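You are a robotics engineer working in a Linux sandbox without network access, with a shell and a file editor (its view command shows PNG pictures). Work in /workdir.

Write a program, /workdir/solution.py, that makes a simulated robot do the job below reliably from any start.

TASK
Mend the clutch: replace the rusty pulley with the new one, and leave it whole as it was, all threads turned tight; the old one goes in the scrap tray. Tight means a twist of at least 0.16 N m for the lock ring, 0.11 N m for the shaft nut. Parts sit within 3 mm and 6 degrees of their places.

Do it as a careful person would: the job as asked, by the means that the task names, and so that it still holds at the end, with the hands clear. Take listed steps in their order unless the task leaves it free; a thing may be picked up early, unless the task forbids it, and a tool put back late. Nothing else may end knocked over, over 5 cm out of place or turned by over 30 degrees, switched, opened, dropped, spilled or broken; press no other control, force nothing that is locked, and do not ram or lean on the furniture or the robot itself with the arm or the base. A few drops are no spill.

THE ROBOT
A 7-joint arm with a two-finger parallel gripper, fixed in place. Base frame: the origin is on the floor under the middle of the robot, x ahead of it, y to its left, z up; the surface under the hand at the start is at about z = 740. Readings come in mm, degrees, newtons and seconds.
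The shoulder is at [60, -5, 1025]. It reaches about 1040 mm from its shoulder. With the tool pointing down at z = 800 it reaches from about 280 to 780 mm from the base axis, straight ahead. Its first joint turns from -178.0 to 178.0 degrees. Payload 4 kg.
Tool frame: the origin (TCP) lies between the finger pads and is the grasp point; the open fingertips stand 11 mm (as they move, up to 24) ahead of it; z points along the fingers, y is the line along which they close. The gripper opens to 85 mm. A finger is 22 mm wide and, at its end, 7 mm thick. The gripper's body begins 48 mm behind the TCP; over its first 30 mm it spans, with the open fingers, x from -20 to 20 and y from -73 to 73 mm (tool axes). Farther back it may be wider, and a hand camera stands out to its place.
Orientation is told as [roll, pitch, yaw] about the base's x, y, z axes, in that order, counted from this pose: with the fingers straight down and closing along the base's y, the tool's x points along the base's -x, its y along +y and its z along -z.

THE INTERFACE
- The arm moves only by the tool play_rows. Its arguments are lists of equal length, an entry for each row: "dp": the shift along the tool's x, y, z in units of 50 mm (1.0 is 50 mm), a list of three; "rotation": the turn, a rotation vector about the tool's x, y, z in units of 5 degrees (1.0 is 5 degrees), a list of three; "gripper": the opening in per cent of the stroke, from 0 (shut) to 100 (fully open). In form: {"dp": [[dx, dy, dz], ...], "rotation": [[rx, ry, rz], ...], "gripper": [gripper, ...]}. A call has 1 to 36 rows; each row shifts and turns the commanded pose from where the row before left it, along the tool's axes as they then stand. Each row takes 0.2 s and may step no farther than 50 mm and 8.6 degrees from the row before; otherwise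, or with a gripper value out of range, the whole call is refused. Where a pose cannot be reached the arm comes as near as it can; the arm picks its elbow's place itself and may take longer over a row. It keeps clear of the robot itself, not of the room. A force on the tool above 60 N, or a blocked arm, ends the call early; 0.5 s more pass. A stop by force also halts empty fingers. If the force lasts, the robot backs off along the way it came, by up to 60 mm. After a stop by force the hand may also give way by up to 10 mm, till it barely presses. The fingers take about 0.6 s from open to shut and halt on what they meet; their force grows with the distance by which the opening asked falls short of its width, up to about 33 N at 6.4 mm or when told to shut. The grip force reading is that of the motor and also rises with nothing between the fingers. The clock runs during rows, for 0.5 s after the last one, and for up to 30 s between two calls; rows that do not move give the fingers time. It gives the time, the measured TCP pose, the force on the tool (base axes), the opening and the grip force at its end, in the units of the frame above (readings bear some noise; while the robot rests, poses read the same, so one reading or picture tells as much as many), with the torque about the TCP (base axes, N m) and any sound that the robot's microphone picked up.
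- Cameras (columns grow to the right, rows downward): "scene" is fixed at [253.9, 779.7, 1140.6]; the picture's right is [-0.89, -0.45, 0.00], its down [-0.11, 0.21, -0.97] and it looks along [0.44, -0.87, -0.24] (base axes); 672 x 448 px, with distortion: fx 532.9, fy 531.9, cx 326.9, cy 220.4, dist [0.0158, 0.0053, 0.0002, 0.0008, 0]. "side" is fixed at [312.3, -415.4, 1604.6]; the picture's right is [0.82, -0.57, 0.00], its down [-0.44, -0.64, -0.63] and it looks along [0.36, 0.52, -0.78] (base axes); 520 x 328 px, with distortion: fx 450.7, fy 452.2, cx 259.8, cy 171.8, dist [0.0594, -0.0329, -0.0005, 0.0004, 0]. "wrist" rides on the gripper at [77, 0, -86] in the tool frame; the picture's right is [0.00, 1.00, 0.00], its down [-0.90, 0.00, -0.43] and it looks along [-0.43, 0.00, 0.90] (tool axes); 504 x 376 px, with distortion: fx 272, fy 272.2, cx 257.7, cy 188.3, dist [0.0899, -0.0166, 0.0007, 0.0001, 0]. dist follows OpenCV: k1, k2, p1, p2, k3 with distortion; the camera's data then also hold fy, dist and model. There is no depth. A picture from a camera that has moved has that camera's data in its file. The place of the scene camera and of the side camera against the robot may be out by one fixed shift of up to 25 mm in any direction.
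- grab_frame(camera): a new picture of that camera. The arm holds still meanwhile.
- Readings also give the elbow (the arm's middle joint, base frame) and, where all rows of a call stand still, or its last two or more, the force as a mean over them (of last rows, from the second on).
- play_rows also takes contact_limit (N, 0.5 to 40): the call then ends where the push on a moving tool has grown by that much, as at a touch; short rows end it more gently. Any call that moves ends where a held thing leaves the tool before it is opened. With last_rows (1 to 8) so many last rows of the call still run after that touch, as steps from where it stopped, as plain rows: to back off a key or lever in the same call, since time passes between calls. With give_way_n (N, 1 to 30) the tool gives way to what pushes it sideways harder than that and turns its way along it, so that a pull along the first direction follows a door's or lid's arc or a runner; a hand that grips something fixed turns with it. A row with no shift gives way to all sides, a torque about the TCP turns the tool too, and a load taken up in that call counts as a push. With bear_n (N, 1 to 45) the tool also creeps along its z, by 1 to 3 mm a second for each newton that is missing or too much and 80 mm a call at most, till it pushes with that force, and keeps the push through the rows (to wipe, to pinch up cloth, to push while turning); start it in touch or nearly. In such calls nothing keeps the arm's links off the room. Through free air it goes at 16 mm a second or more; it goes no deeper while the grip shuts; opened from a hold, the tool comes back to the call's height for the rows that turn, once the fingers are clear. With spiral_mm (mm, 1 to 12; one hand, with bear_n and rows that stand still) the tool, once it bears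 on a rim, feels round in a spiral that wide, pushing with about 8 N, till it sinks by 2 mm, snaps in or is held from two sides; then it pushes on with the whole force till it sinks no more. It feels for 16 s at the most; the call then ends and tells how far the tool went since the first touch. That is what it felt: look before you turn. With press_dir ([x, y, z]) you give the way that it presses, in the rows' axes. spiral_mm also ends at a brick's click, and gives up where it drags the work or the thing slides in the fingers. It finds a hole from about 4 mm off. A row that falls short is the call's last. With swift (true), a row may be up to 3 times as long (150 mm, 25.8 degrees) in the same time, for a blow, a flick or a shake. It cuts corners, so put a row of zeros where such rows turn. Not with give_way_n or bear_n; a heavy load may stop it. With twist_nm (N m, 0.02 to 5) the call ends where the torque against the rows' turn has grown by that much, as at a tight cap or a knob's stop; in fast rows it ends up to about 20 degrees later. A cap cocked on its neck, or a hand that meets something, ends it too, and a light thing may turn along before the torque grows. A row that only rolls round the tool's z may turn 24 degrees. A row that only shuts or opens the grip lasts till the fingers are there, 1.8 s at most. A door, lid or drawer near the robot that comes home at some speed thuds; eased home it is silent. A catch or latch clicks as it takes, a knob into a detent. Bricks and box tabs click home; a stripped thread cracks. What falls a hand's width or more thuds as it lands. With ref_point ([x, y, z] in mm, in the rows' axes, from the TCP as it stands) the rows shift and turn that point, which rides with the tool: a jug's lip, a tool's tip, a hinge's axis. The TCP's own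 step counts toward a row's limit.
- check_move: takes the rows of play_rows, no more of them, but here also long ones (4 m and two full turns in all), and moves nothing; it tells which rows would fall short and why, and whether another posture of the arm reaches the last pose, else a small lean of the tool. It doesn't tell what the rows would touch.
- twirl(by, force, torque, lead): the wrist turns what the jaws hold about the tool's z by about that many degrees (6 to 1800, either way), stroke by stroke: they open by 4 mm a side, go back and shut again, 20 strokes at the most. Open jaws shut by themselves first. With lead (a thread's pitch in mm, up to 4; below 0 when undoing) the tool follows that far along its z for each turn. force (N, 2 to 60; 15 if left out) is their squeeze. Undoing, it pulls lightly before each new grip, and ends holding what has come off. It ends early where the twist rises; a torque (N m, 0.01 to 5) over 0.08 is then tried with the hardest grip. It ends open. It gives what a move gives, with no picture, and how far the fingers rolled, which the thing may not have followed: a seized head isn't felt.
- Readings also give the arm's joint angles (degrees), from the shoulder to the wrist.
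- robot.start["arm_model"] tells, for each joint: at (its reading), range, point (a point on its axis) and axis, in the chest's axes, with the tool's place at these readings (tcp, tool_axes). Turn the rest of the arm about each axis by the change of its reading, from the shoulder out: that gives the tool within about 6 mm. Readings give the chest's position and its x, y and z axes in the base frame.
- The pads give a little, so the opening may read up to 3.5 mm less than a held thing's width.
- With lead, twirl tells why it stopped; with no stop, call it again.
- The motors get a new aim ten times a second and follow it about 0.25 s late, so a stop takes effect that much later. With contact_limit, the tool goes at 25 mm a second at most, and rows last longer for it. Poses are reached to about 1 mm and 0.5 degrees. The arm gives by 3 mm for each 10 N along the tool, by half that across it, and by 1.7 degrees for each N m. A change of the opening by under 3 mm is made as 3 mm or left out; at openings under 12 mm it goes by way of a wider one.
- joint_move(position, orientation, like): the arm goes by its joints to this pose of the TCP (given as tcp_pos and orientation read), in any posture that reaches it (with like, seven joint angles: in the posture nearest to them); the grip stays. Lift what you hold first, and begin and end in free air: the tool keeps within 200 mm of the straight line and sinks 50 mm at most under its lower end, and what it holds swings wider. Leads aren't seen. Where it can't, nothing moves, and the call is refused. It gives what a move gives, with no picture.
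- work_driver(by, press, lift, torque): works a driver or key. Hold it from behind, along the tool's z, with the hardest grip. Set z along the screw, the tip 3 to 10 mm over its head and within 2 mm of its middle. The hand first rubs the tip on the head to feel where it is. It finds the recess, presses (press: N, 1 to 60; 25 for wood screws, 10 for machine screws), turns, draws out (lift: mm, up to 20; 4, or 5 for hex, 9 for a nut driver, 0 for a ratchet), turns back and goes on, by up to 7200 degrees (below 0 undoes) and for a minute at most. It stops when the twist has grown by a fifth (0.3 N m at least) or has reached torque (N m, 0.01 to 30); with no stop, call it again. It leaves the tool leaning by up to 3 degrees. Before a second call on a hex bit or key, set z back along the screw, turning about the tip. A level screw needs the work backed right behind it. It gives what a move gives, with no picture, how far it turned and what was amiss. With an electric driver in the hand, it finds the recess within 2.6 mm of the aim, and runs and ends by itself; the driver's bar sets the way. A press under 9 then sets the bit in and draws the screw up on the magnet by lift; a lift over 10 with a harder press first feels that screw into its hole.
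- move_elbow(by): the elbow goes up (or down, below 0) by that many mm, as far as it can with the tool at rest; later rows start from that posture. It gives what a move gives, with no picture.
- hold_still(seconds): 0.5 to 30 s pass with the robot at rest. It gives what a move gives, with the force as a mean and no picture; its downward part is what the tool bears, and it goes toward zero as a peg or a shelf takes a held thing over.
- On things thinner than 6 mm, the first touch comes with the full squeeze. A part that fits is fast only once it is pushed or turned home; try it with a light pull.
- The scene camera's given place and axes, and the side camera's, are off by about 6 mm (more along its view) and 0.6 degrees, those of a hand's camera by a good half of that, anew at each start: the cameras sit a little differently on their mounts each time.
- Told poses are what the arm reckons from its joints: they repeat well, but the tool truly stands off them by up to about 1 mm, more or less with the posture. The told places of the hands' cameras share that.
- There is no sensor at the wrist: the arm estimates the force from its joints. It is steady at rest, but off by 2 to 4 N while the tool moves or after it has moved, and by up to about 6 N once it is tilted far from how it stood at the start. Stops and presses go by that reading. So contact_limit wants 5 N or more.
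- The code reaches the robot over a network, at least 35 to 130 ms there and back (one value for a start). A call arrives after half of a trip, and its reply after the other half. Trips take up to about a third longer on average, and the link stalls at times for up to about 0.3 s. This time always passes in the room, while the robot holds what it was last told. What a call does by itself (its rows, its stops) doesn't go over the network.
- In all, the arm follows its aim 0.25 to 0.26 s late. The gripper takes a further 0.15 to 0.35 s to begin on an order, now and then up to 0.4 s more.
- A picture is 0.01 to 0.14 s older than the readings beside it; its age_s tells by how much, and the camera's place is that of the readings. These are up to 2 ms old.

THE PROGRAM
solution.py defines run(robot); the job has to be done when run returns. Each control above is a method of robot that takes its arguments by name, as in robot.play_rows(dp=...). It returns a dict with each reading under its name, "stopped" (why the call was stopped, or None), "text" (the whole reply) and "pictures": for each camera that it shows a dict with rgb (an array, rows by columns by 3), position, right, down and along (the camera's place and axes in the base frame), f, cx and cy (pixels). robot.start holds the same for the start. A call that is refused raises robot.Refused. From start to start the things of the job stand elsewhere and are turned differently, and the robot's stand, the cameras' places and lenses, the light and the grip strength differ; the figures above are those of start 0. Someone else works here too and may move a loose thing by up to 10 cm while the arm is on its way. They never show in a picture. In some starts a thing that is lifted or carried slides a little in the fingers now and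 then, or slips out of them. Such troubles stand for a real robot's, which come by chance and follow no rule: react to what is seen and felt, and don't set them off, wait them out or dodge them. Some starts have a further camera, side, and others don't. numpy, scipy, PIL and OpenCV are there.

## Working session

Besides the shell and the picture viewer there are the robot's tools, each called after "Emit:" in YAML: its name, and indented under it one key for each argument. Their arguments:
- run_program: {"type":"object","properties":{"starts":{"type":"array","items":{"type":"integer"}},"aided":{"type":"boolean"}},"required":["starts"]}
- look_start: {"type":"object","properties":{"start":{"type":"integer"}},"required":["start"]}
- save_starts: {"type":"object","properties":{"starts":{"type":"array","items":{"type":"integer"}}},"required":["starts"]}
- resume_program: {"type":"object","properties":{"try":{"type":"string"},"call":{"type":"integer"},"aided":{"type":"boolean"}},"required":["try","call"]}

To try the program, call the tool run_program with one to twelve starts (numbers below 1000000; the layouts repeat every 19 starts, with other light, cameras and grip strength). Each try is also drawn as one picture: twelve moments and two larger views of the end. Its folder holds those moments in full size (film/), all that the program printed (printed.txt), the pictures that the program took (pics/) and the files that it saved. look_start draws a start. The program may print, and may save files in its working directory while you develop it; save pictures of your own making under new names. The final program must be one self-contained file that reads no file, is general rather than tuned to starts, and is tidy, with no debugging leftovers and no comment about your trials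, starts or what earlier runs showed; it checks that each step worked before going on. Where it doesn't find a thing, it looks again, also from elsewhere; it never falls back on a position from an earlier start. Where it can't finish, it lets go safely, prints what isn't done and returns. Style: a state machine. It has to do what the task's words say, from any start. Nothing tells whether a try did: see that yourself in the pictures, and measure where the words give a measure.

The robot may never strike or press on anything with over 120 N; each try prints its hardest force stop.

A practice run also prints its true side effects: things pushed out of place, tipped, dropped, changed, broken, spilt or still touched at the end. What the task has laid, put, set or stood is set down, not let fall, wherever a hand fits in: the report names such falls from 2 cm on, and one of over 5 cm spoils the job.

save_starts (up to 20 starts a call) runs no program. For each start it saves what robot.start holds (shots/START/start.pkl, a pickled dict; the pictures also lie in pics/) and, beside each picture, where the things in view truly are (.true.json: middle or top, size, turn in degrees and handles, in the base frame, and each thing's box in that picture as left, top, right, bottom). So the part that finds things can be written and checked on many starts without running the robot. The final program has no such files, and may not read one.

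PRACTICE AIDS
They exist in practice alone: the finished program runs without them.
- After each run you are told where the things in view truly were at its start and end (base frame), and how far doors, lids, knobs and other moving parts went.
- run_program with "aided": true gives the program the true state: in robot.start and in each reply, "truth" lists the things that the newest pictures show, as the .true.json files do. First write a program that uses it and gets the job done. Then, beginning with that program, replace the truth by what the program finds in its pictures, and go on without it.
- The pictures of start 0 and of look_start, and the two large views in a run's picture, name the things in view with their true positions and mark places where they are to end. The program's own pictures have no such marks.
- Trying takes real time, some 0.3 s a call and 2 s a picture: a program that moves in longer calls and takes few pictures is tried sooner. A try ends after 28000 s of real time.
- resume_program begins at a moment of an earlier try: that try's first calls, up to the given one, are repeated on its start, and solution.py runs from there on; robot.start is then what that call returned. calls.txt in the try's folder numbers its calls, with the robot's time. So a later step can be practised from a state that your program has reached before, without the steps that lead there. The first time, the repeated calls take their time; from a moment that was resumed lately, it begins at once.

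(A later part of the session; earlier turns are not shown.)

View /tmp/all_scene.png

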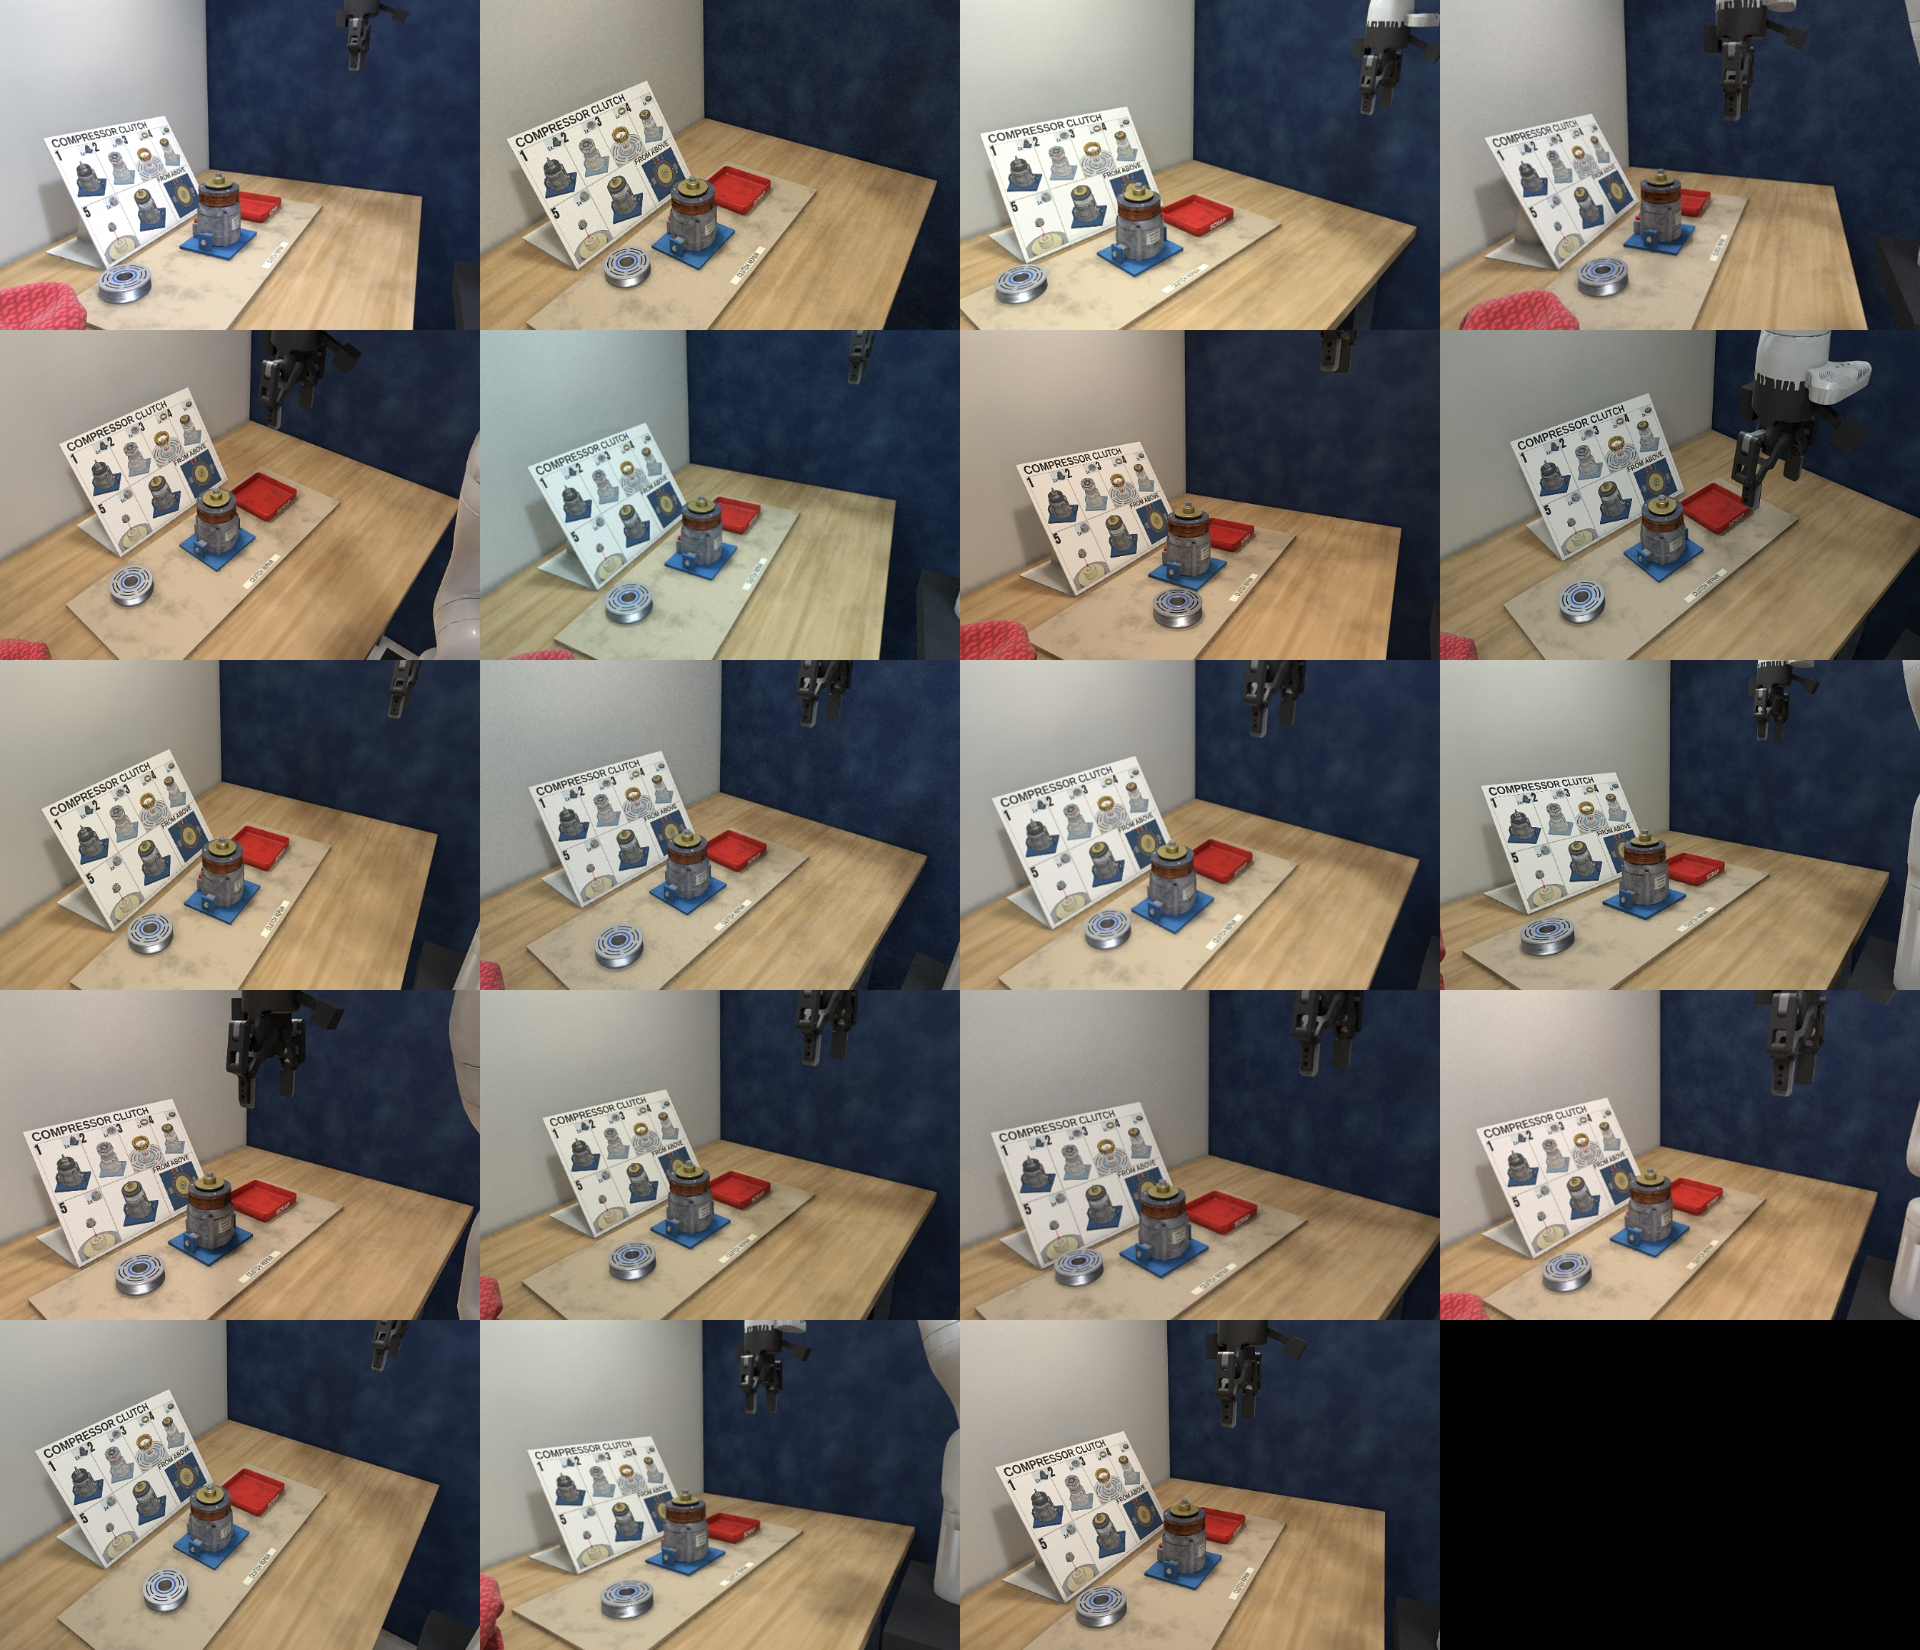

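View /tmp/a.png

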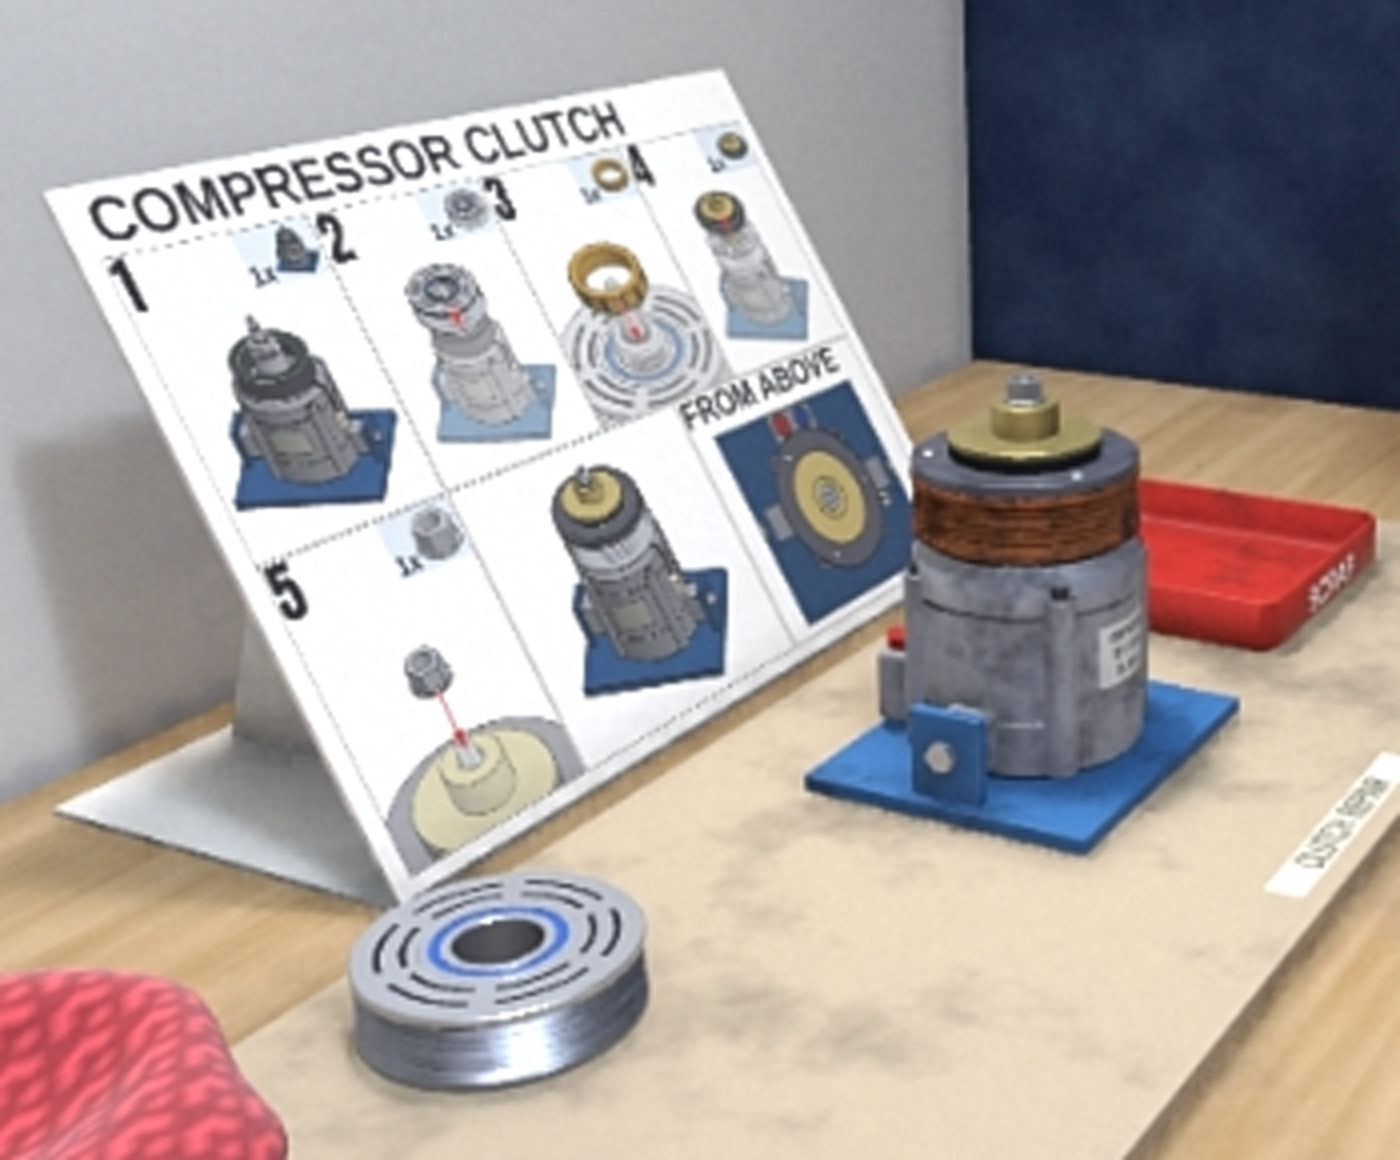

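```bash
mkdir -p /workdir/dev; cd /workdir/dev; cat > lib.py <<'EOF'
import math, pickle
import numpy as np, cv2
from scipy.spatial.transform import Rotation as Rot
R0 = np.diag([-1., 1., -1.])
def ori_R(o): return Rot.from_euler('xyz', o, degrees=True).as_matrix() @ R0
def R_ori(R): return Rot.from_matrix(R @ R0.T).as_euler('xyz', degrees=True)
def down(yaw=0, pitch=0, roll=0): return ori_R([roll, pitch, yaw])
class Arm:
    def __init__(s, robot):
        s.r = robot; s.n = 0; s.truth = {}
        s.take(robot.start); s.g = s.last['gripper_width'] / .85
        s.g = min(100, s.g)
    def take(s, rep, tag=None):
        if 'tcp_pos' in rep:
            s.last = rep; s.p = np.array(rep['tcp_pos'], float); s.R = ori_R(rep['orientation'])
        for t in (rep.get('truth') or []):
            if isinstance(t, dict): s.truth[t['name']] = t
        if tag:
            print(f"[{tag}] t={rep.get('time_s')} p={rep.get('tcp_pos')} o={rep.get('orientation')} F={rep.get('force')} T={rep.get('ft_torque')} w={rep.get('gripper_width')} gf={rep.get('gripper_force')} stop={rep.get('stopped')}")
            known = ('time_s','tcp_pos','orientation','force:','ft_torque','gripper_width','gripper_force','elbow','chest','joint angles','truth')
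            for l in rep['text'].split('\n'):
                if not l.startswith(known): print('      >', l[:400])
        return rep
    def rows(s, p, R, step=40, rstep=8., n=None):
        rv = Rot.from_matrix(s.R.T @ R).as_rotvec()
        ang = np.degrees(np.linalg.norm(rv))
        if ang > 1 and abs(rv[2]) > .9999*np.linalg.norm(rv): rstep = max(rstep, 8)
        n = n or max(1, int(math.ceil(max(np.linalg.norm(p - s.p) / step, ang / rstep))))
        dp = []; rot = []
        for i in range(n):
            Ri = s.R @ Rot.from_rotvec(rv * i / n).as_matrix()
            dp.append((Ri.T @ (p - s.p) / n / 50).tolist()); rot.append((np.degrees(rv) / n / 5).tolist())
        return dp, rot
    def go(s, p=None, R=None, w=None, step=40, rstep=8., tag='go', still=0, n=None, **kw):
        p = s.p if p is None else np.array(p, float); R = s.R if R is None else R
        if w is not None: s.g = float(np.clip(w / .85, 0, 100))
        dp, rot = s.rows(p, R, step, rstep, n)
        dp += [[0, 0, 0]] * still; rot += [[0, 0, 0]] * still
        for i in range(0, len(dp), 36):
            rep = s.take(s.r.play_rows(dp=dp[i:i+36], rotation=rot[i:i+36], gripper=[s.g]*len(dp[i:i+36]), **kw), tag)
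            if rep['stopped']: break
        return rep
    def grip(s, w, tag='grip', n=1):
        s.g = float(np.clip(w / .85, 0, 100))
        return s.take(s.r.play_rows(dp=[[0,0,0]]*n, rotation=[[0,0,0]]*n, gripper=[s.g]*n), tag)
    def pic(s, name, cam='wrist'):
        rep = s.r.grab_frame(camera=cam); s.take(rep)
        P = rep['pictures'][cam]
        pickle.dump(dict(P, tcp=s.p, R=s.R, truth=rep.get('truth'), w=s.last['gripper_width']), open(f'{name}.pkl', 'wb'))
        cv2.imwrite(f'{name}.png', P['rgb'][..., ::-1])
        return P
    def look(s, target, dist, R):
        c = np.array([77, 0, -86.]); a = np.array([-.4278, 0, .9038])
        return s.go(np.array(target, float) - R @ (c + a * dist), R)
EOF
cat > e1.py <<'EOF'
def run(robot):
    a = Arm(robot)
    print([m for m in dir(robot) if not m.startswith('_')])
    print(robot.start.get('truth'))
    C = np.array([661, 30, 0.]); N = np.array([725, 283, 775.])
    rep = a.go([560, 30, 1080], down(0)); print(rep.keys(), rep['pictures'].keys()); print(rep['text'])
    a.pic('over')
    a.go(C + [0, 0, 960], down(0)); a.pic('nut_above')
    a.go(C + [0, 0, 935], down(0)); a.pic('nut_close')
    a.go(C + [0, 0, 1000], down(0))
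    a.go(C + [40, 0, 1000], down(0, -30)); a.pic('card1')
    a.go(C + [40, 90, 1000], down(0, -30)); a.pic('card2')
    a.go(C + [40, -90, 1000], down(0, -30)); a.pic('card3')
    a.go(C + [-80, 0, 1000], down(0, -30))
    a.go(C + [-80, 0, 900], down(0, -50)); a.pic('side1')
    a.go(C + [-80, 0, 1000], down(0, -30))
    a.go(N + [0, 0, 200], down(0))
    a.go(N + [0, 0, 50], down(0)); a.pic('new1')
    a.go(N + [20, 0, 30], down(0)); a.pic('new2')
    a.go(N + [0, 0, 200], down(0))
EOF
cat > mk.sh <<'EOF'
#!/bin/bash
cd /workdir/dev; cat lib.py "$@" > ../solution.py
EOF
chmod +x mk.sh; ./mk.sh e1.py
```

```text
(no output)
```

Emit:
run_program:
  starts: [0]
  aided: true

```text
start 0: the program ran to its end; ended at 31 s after 23 calls; force stops 0; side effects: none; picture: runs/002_start0/film.png
truly, at the start (base frame, mm): new pulley middle [725.0, 283.0, 762.0], turned 34.0 degrees; drive plate middle [661.0, 30.0, 893.0], turned -90.0 degrees; shaft nut middle [661.0, 30.0, 911.0], turned -90.0 degrees; rusty pulley middle [661.0, 30.0, 866.0], turned -90.0 degrees; scrap tray top [681.0, -185.0, 753.0], turned -90.0 degrees
truly, at the end (base frame, mm): new pulley middle [725.0, 283.0, 762.0], turned 34.0 degrees; drive plate middle [661.0, 30.0, 893.0], turned -90.0 degrees; shaft nut middle [661.0, 30.0, 911.0], turned -90.0 degrees; rusty pulley middle [661.0, 30.0, 866.0], turned -90.0 degrees; scrap tray top [681.0, -185.0, 753.0], turned -90.0 degrees; small compressor middle [661.0, 30.0, 833.0], turned -90.0 degrees; clutch repair board middle [646.0, 30.0, 744.0], turned -90.0 degrees; clutch leaflet middle [911.0, 30.0, 873.0], turned -90.0 degrees
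0.0]
[go] t=7.4 p=[660.6, 29.7, 1000.2] o=[-0.1, 0.0, 0.0] F=[1.5, 0.4, 0.4] T=[-0.02, 0.27, 0.08] w=85.1 gf=0.1 stop=None
      > joints allow a turn about the tool's z of: [0.0, -360.0]
[go] t=9.6 p=[701.0, 29.9, 999.6] o=[0.1, -29.8, 0.2] F=[1.2, 1.2, 1.6] T=[-0.08, 0.35, -0.07] w=85.1 gf=0.0 stop=None
      > joints allow a turn about the tool's z of: [30.0, -360.0]
[go] t=10.9 p=[701.6, 120.1, 998.9] o=[-0.2, -30.1, -0.1] F=[1.8, 1.7, 2.8] T=[-0.25, 0.53, -0.04] w=85.1 gf=0.1 stop=None
      > joints allow a turn about the tool's z of: [20.0, -360.0]
[go] t=12.9 p=[701.0, -60.5, 1000.2] o=[0.2, -30.1, -0.1] F=[0.3, -1.1, 0.9] T=[0.09, 0.36, -0.02] w=85.1 gf=0.0 stop=None
      > joints allow a turn about the tool's z of: [40.0, -360.0]
[go] t=15.1 p=[581.3, 30.2, 1000.1] o=[0.1, -30.1, -0.1] F=[1.6, -1.4, 3.1] T=[0.19, 0.51, 0.0] w=85.1 gf=0.0 stop=None
      > joints allow a turn about the tool's z of: [50.0, -360.0]
[go] t=17.8 p=[580.3, 29.9, 901.0] o=[-0.1, -49.9, 0.0] F=[-1.7, 0.4, 2.0] T=[-0.03, 0.27, -0.09] w=85.1 gf=0.0 stop=None
      > joints allow a turn about the tool's z of: [100.0, -360.0]
[go] t=21.3 p=[581.7, 30.5, 999.5] o=[0.2, -29.8, 0.1] F=[0.5, 0.1, 0.2] T=[-0.07, 0.28, -0.04] w=85.1 gf=0.0 stop=None
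      > joints allow a turn about the tool's z of: [110.0, -240.0]
[go] t=25.1 p=[711.5, 260.9, 976.0] o=[-0.2, -3.0, 0.1] F=[0.4, -1.6, 0.6] T=[0.21, 0.18, 0.1] w=85.1 gf=0.0 stop=None
      > out of reach, approached as far as the arm can: row 8 (row 8: joint 4 at its end (1 is at the shoulder); short by 26.0 mm and 3.0 degrees)
      > joints allow a turn about the tool's z of: [150.0, -200.0]
[go] t=26.6 p=[724.3, 283.5, 825.1] o=[0.1, -0.1, 0.0] F=[-0.1, 0.1, -0.6] T=[-0.08, 0.17, 0.1] w=85.1 gf=0.0 stop=None
      > joints allow a turn about the tool's z of: [140.0, -200.0]
[go] t=27.9 p=[732.4, 282.6, 816.1] o=[0.1, -0.2, 0.0] F=[1.4, -0.1, 1.3] T=[-0.25, 0.24, 0.15] w=85.1 gf=0.0 stop=None
      > out of reach, approached as far as the arm can: row 1 (row 1: joint 4 at its end (1 is at the shoulder); short by 18.0 mm and 0.0 degrees)
      > joints allow a turn about the tool's z of: [150.0, -200.0]
[go] t=30.6 p=[728.3, 281.7, 855.1] o=[0.3, -0.6, 0.0] F=[0.1, 0.1, 0.1] T=[-0.02, 0.11, 0.01] w=85.1 gf=0.1 stop=None
      > out of reach, approached as far as the arm can: row 2 (row 2: joint 4 at its end (1 is at the shoulder); short by 40.0 mm and 1.0 degrees)
      > joints allow a turn about the tool's z of: [150.0, -200.0]
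```

```bash
cd /workdir/runs/002_start0; ls . pics film; head -c 3500 printed.txt; cat calls.txt | head; cat > /workdir/dev/mont.py <<'EOF'
import sys, cv2, numpy as np
# mont.py out cols scale files...
out, cols, sc = sys.argv[1], int(sys.argv[2]), float(sys.argv[3])
ims=[]
for f in sys.argv[4:]:
    im=cv2.imread(f); im=cv2.resize(im,None,fx=sc,fy=sc,interpolation=cv2.INTER_CUBIC if sc>1 else cv2.INTER_AREA)
    cv2.putText(im,'/'.join(f.split('/')[-2:])[-40:],(4,14),0,.45,(0,255,255),1); ims.append(im)
H=max(i.shape[0] for i in ims); W=max(i.shape[1] for i in ims)
ims=[cv2.copyMakeBorder(i,0,H-i.shape[0],0,W-i.shape[1],0) for i in ims]
while len(ims)%cols: ims.append(ims[0]*0)
cv2.imwrite(out,np.vstack([np.hstack(ims[i:i+cols]) for i in range(0,len(ims),cols)]))
EOF
python3 /workdir/dev/mont.py /tmp/a.png 2 1.8 nut_above.png nut_close.png side1.png new1.png;python3 /workdir/dev/mont.py /tmp/b.png 2 1.8 card1.png card2.png card3.png over.png
```

```text
.:
calls.txt
card1.pkl
card1.png
card2.pkl
card2.png
card3.pkl
card3.png
film
film.png
new1.pkl
new1.png
new2.pkl
new2.png
nut_above.pkl
nut_above.png
nut_close.pkl
nut_close.png
over.pkl
over.png
pics
printed.txt
side1.pkl
side1.png
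solution.py

film:
00_0s.png
01_0s.png
02_6s.png
03_6s.png
04_13s.png
05_13s.png
06_21s.png
07_21s.png
08_27s.png
09_27s.png
10_31s.png
11_31s.png

pics:
000_scene.json
000_scene.png
000_side.json
000_side.png
000_wrist.json
000_wrist.png
002_wrist.json
002_wrist.png
004_wrist.json
004_wrist.png
007_wrist.json
007_wrist.png
010_wrist.json
010_wrist.png
012_wrist.json
012_wrist.png
015_wrist.json
015_wrist.png
018_wrist.json
018_wrist.png
024_wrist.json
024_wrist.png
026_wrist.json
026_wrist.png
['Refused', 'start']
[{'name': 'new pulley', 'centre': [725.0, 283.0, 762.0], 'size': [96.0, 96.0, 26.0], 'yaw': 34.0, 'tilt': 0, 'foot_top_z': [749.0, 775.0]}, {'name': 'drive plate', 'centre': [661.0, 30.0, 893.0], 'size': [95.0, 95.0, 27.0], 'yaw': -90.0, 'tilt': 0, 'foot_top_z': [880.0, 907.0]}, {'name': 'shaft nut', 'centre': [661.0, 30.0, 911.0], 'size': [18.0, 18.0, 9.0], 'yaw': -90.0, 'tilt': 0, 'foot_top_z': [907.0, 916.0]}, {'name': 'rusty pulley', 'centre': [661.0, 30.0, 866.0], 'size': [96.0, 96.0, 26.0], 'yaw': -90.0, 'tilt': 0, 'foot_top_z': [853.0, 879.0]}, {'name': 'scrap tray', 'top': [681.0, -185.0, 753.0], 'size': [140.0, 140.0], 'yaw': -90.0}]
[go] t=2.7 p=[559.6, 29.0, 1080.7] o=[0.0, 0.0, 0.0] F=[2.0, -0.1, -0.5] T=[0.14, 0.35, 0.1] w=85.1 gf=0.1 stop=None
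      > joints allow a turn about the tool's z of: [0.0, -360.0]
dict_keys(['stopped', 'text', 'time_s', 'tcp_pos', 'orientation', 'force', 'ft_torque', 'gripper_width', 'gripper_force', 'joint angles', 'elbow', "joints allow a turn about the tool's z of", 'chest position', 'chest axes', 'truth', 'pictures']) dict_keys([])
time_s: 2.7
tcp_pos: [559.6, 29.0, 1080.7]
orientation: [0.0, 0.0, 0.0]
force: [2.0, -0.1, -0.5]
ft_torque: [0.14, 0.35, 0.1]
gripper_width: 85.1
gripper_force: 0.1
joint angles: [17.6, 27.0, 25.2, 66.5, -11.1, 88.8, -174.5]
elbow: [245.9, 53.0, 1398.0]
joints allow a turn about the tool's z of: [0.0, -360.0]
chest position: [0.1, -0.0, 1024.8]
chest axes: [[1.0, 0.0, 0.0], [0.0, 1.0, 0.0], [0.0, 0.0, 1.0]]
[go] t=4.9 p=[660.6, 30.9, 960.4] o=[0.0, 0.0, 0.0] F=[1.1, -1.9, 0.5] T=[0.29, 0.16, 0.07] w=85.1 gf=0.1 stop=None
      > joints allow a turn about the tool's z of: [10.0, -360.0]
[go] t=6.4 p=[661.8, 29.8, 933.7] o=[0.0, 0.0, 0.0] F=[3.0, -1.1, 1.9] T=[0.19, 0.39, 0.12] w=85.1 gf=0.0 stop=None
      > joints allow a turn about the tool's z of: [10.0, -360.0]
[go] t=7.4 p=[660.6, 29.7, 1000.2] o=[-0.1, 0.0, 0.0] F=[1.5, 0.4, 0.4] T=[-0.02, 0.27, 0.08] w=85.1 gf=0.1 stop=None
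      > joints allow a turn about the tool's z of: [0.0, -360.0]
[go] t=9.6 p=[701.0, 29.9, 999.6] o=[0.1, -29.8, 0.2] F=[1.2, 1.2, 1.6] T=[-0.08, 0.35, -0.07] w=85.1 gf=0.0 stop=None
      > joints allow a turn about the tool's z of: [30.0, -360.0]
[go] t=10.9 p=[701.6, 120.1, 998.9] o=[-0.2, -30.1, -0.1] F=[1.8, 1.7, 2.8] T=[-0.25, 0.53, -0.04] w=85.1 gf=0.1 stop=None
      > joints allow a turn about the tool's z of: [20.0, -360.0]
[go] t=12.9 p=[701.0, -60.5, 1000.2] o=[0.2, -30.1, -0.1] F=[0.3, -1.1, 0.9] T=[0.09, 0.36, -0.02] w=85.1 gf=0.0 stop=None
      > joints allow a turn about the tool's z of: [40.0, -360.0]
[go] t=15.1 p=[581.3, 30.2, 1000.1] o=[0.1, -30.1, -0.1] F=[1.6, -1.4, 3.1] T=[0.19, 0.51, 0.0] w=85.1 gf=0.0 stop=None
      > joints allow a turn about the tool's z of: [50.0, -360.0]
[go] t=17.8 p=[580.3, 29.9, 901.0] o=[-0.1, -49.9, 0.0] F=[-1.7, 0.4, 2.0] T=[-0.03, 0.27, -0.09] w=85.1 gf=0.0 stop=None
      > joints allow a turn about the tool's z of: [100.0, -360.0]
[go] t=21.3 p=[581.7, 30.5, 999.5] o=[0.2, -29.8, 0.1] F=[0.5, 0.1, 0.2] T=[-0.07, 0.28, -0.04] w=85.1 gf=0.0 stop=None
      > joints allow a turn about the tool's z of: [110.0, -240.0]
[go] t=25.1 p=[711.5, 260.9, 976.0] o=[-0.2, -3.0, 0.1] F=[0.4, -1.6, 0.6] T=[0.21, 0.18, 0.1] w=85.1 gf=0.0 stop=None
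      > out of reach, approached as far as the arm can: row 8 (row 8: joint 4 at its end (1 is at the shoulder); short by 26.0 mm and 3.0 degrees)
      > joints allow a turn about the1 2.7 s play_rows
2 2.7 s grab_frame
3 4.9 s play_rows
4 4.9 s grab_frame
5 6.4 s play_rows
6 6.5 s grab_frame
7 7.4 s play_rows
8 9.6 s play_rows
9 9.6 s grab_frame
10 10.9 s play_rows
```

View /tmp/a.png

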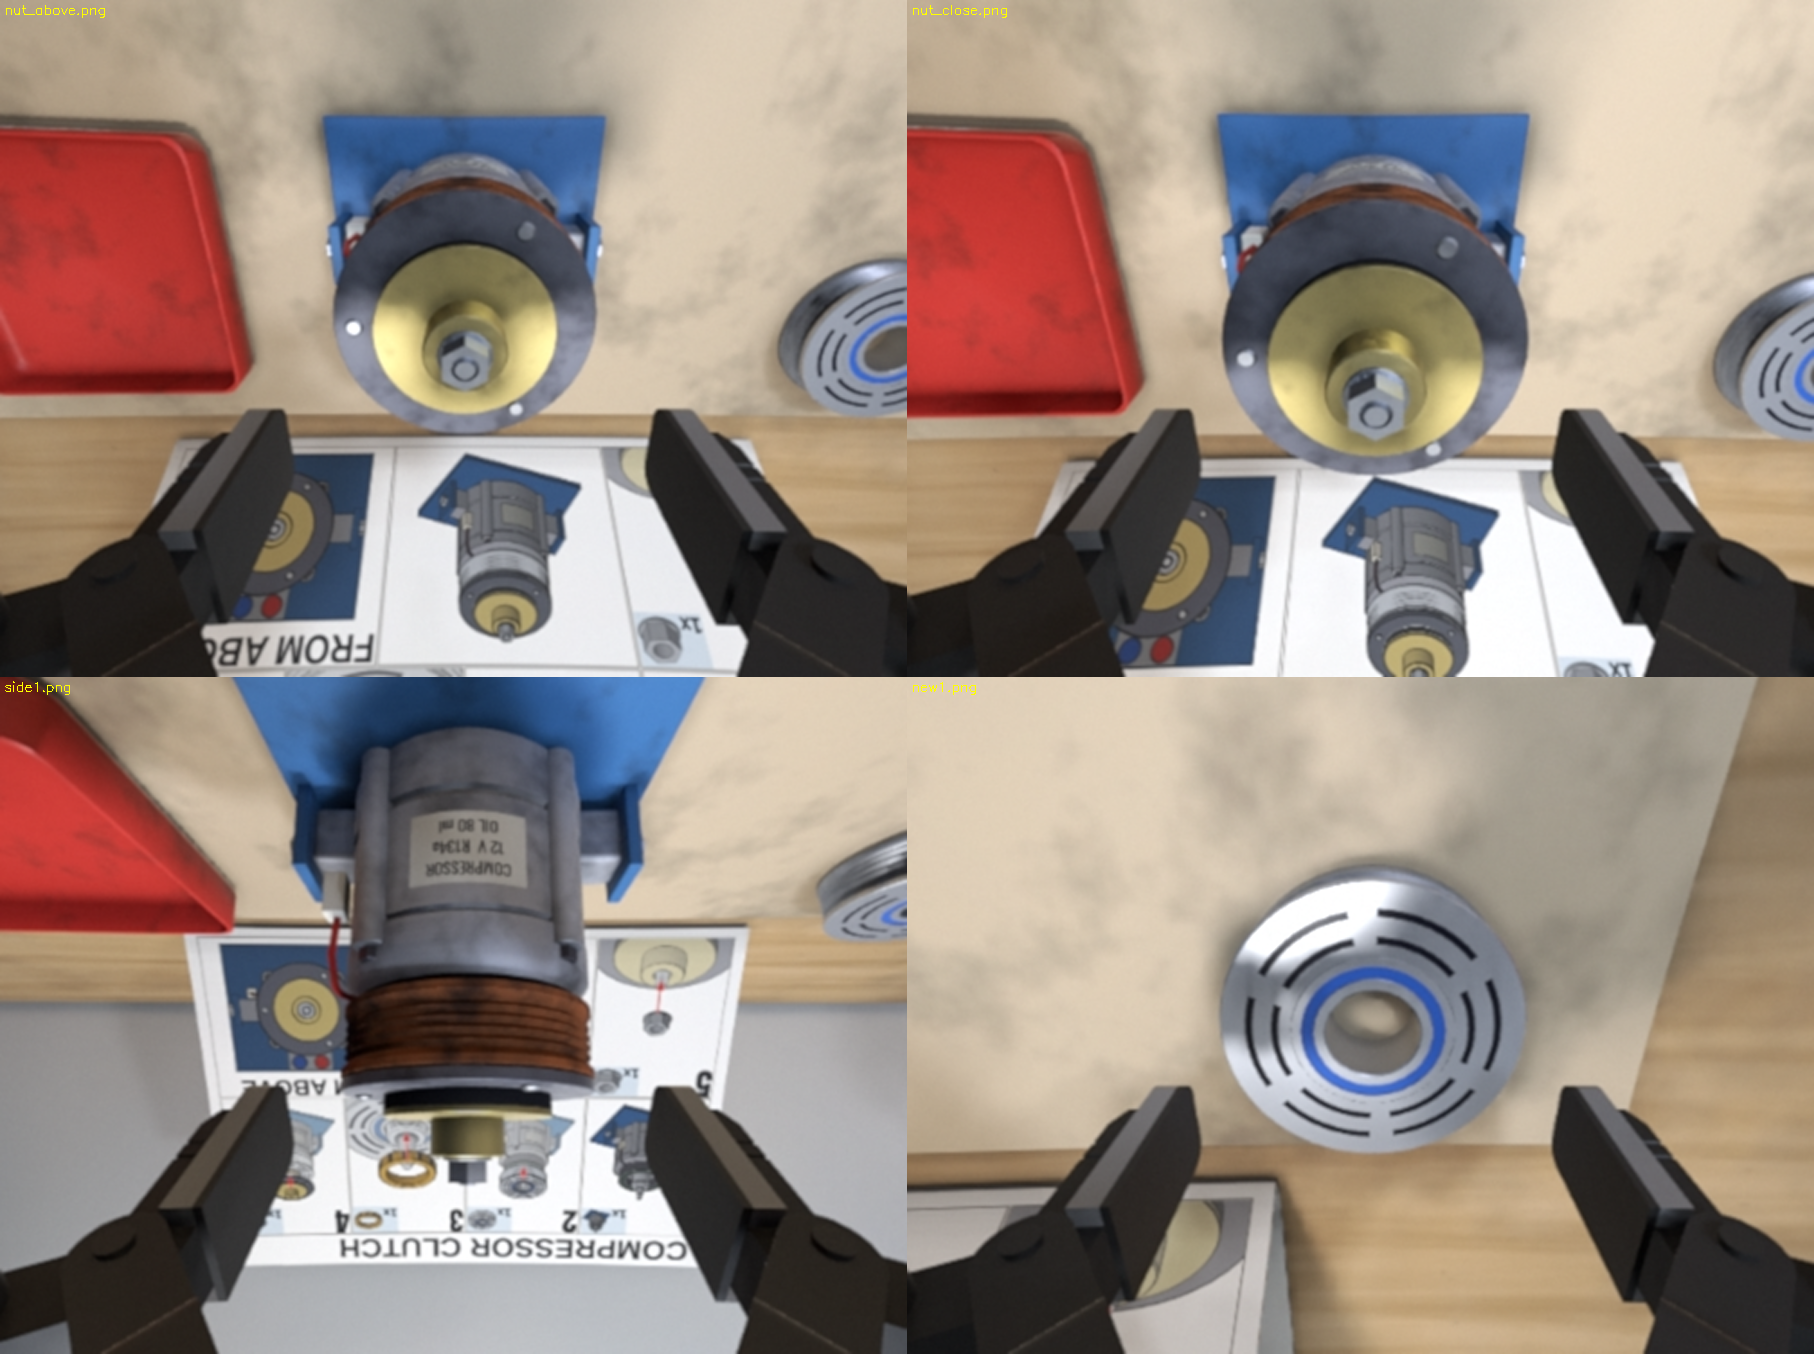

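View /tmp/b.png

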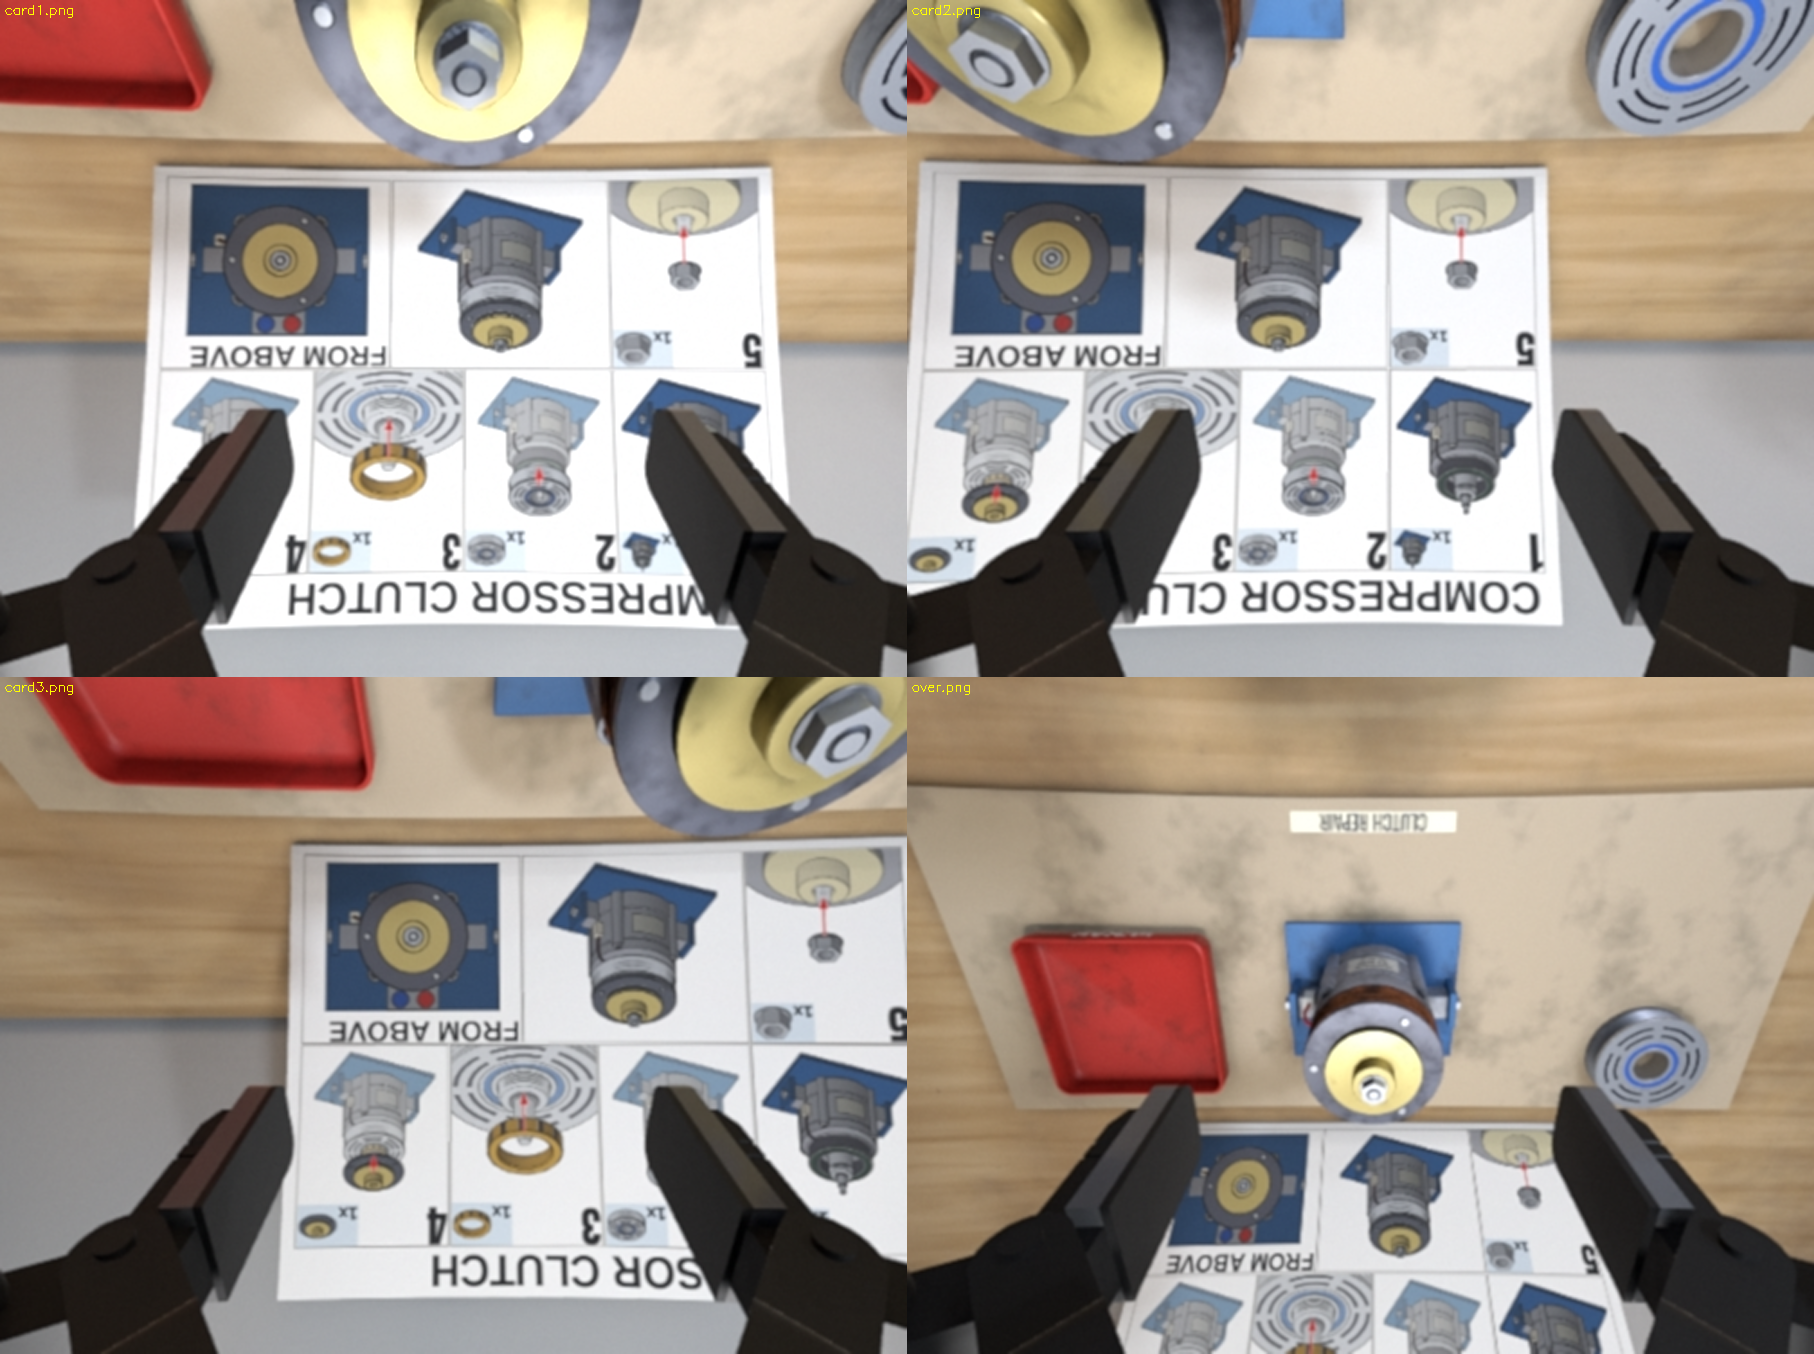

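```bash
cd /workdir/dev; cat >> lib.py <<'EOF'
    def tr(s, *names):
        s.take(s.r.grab_frame(camera='scene'))
        for n, t in s.truth.items():
            if not names or any(k in n for k in names): print('      T', n, t.get('centre'), t.get('size'), 'yaw', t.get('yaw'), 'tilt', t.get('tilt'), t.get('foot_top_z'))
    def twirl(s, tag='twirl', **kw):
        rep = s.take(s.r.twirl(**kw), tag); s.g = s.last['gripper_width'] / .85
        return rep
EOF
sed -i "s/'joint angles','truth')/'joint angles','truth','joints allow')/" lib.py
cat > e2.py <<'EOF'
def run(robot):
    a = Arm(robot)
    C = np.array([661, 30, 0.])
    a.go([560, 30, 1080], down(60))
    a.go(C + [0, 0, 960], down(60), w=30, still=2)
    a.go(C + [0, 0, 933], down(60), still=2); a.pic('n0')
    print(a.last['joint angles'], a.last["joints allow a turn about the tool's z of"])
    a.grip(0); a.pic('n1')
    for i in range(6):
        rep = a.twirl(by=-360, force=15, lead=-1.25); a.pic(f'n2_{i}'); a.tr('nut')
        if 'come off' in rep['text'] or 'came off' in rep['text']: break
EOF
./mk.sh e2.py
```

```text
(no output)
```

Emit:
run_program:
  starts: [0]
  aided: true

```text
start 0: the program ran to its end; ended at 233 s after 24 calls; force stops 0; side effects: none; picture: runs/003_start0/film.png
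truly, at the start (base frame, mm): new pulley middle [725.0, 283.0, 762.0], turned 34.0 degrees; drive plate middle [661.0, 30.0, 893.0], turned -90.0 degrees; shaft nut middle [661.0, 30.0, 911.0], turned -90.0 degrees; rusty pulley middle [661.0, 30.0, 866.0], turned -90.0 degrees; scrap tray top [681.0, -185.0, 753.0], turned -90.0 degrees
truly, at the end (base frame, mm): new pulley middle [725.0, 283.0, 762.0], turned 34.0 degrees; drive plate middle [661.0, 30.0, 893.0], turned -90.0 degrees; shaft nut middle [661.0, 30.0, 919.0], turned -90.0 degrees; rusty pulley middle [661.0, 30.0, 866.0], turned -90.0 degrees; scrap tray top [681.0, -185.0, 753.0], turned -90.0 degrees; small compressor middle [661.0, 30.0, 833.0], turned -90.0 degrees; clutch repair board middle [646.0, 30.0, 744.0], turned -90.0 degrees; clutch leaflet middle [911.0, 30.0, 873.0], turned -90.0 degrees; scrap tray middle [681.0, -185.0, 763.0], turned -90.0 degrees
[go] t=2.1 p=[560.6, 30.4, 1079.4] o=[0.1, 0.0, 59.9] F=[1.7, -0.4, 1.1] T=[0.05, 0.22, 0.07] w=85.1 gf=0.0 stop=None
[go] t=3.9 p=[660.1, 29.5, 961.3] o=[-0.2, 0.0, 60.1] F=[0.5, -1.1, -0.7] T=[0.03, 0.09, 0.03] w=29.6 gf=0.0 stop=None
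      > mean force: [0.81, -0.58, -0.49]
[go] t=5.0 p=[661.2, 29.8, 932.5] o=[0.0, 0.2, 60.1] F=[0.0, -0.8, 1.0] T=[0.16, 0.01, 0.12] w=29.6 gf=0.1 stop=None
      > mean force: [0.2, -0.83, 0.21]
[9.5, 45.3, 14.9, 59.9, -10.7, 76.1, -116.2] [70.0, -320.0]
[grip] t=6.5 p=[661.1, 30.0, 932.6] o=[0.0, 0.2, 60.1] F=[-0.6, -0.8, 1.2] T=[0.23, 0.08, 0.11] w=14.1 gf=32.8 stop=None
      > mean force: [-0.26, -0.75, 0.95]
[twirl] t=34.0 p=[661.1, 30.4, 934.4] o=[-0.1, -0.1, -120.4] F=[0.6, -0.5, -0.4] T=[-0.05, 0.06, -0.02] w=22.0 gf=0.0 stop=None
      > mean force: [0.62, -0.45, -0.45]
      > fingers rolled: -360.0
      > strokes: 3
      T shaft nut [661.0, 30.0, 912.0] [18.0, 18.0, 9.0] yaw -91.0 tilt 0 [908.0, 917.0]
[twirl] t=73.6 p=[660.9, 30.2, 935.8] o=[0.0, -0.4, -120.5] F=[2.1, -0.5, 0.7] T=[0.03, 0.53, 0.05] w=22.0 gf=0.1 stop=None
      > mean force: [2.31, -0.57, 0.6]
      > fingers rolled: -360.0
      > strokes: 4
      T shaft nut [661.0, 30.0, 914.0] [18.0, 18.0, 9.0] yaw -90.0 tilt 0 [909.0, 918.0]
[twirl] t=113.2 p=[661.3, 30.4, 937.6] o=[0.1, -0.9, -120.6] F=[1.8, 0.2, 0.8] T=[-0.1, 0.37, 0.06] w=22.0 gf=0.0 stop=None
      > mean force: [1.72, 0.27, 0.77]
      > fingers rolled: -360.0
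      > strokes: 4
      T shaft nut [661.0, 30.0, 915.0] [18.0, 18.0, 9.0] yaw -91.0 tilt 0 [910.0, 919.0]
[twirl] t=153.2 p=[660.8, 30.0, 939.0] o=[0.1, -1.2, -120.4] F=[1.3, 1.2, 3.3] T=[-0.26, 0.11, 0.1] w=22.0 gf=0.1 stop=None
      > mean force: [1.32, 1.06, 3.36]
      > fingers rolled: -360.0
      > strokes: 4
      T shaft nut [661.0, 30.0, 916.0] [18.0, 18.0, 9.0] yaw -90.0 tilt 0 [912.0, 921.0]
[twirl] t=192.7 p=[661.1, 30.4, 940.2] o=[0.2, -1.5, -120.3] F=[2.9, -1.0, 1.7] T=[0.13, 0.45, 0.07] w=22.0 gf=0.1 stop=None
      > mean force: [2.68, -0.98, 1.69]
      > fingers rolled: -360.0
      > strokes: 4
      T shaft nut [661.0, 30.0, 917.0] [18.0, 18.0, 9.0] yaw -90.0 tilt 0 [913.0, 922.0]
[twirl] t=232.7 p=[661.5, 30.8, 941.3] o=[0.2, -1.5, -120.2] F=[0.5, -0.2, 1.6] T=[-0.01, 0.02, 0.06] w=22.0 gf=0.2 stop=None
      > mean force: [0.38, -0.17, 1.53]
      > fingers rolled: -360.0
      > strokes: 4
      T shaft nut [661.0, 30.0, 919.0] [18.0, 18.0, 9.0] yaw -90.0 tilt 0 [914.0, 923.0]
```

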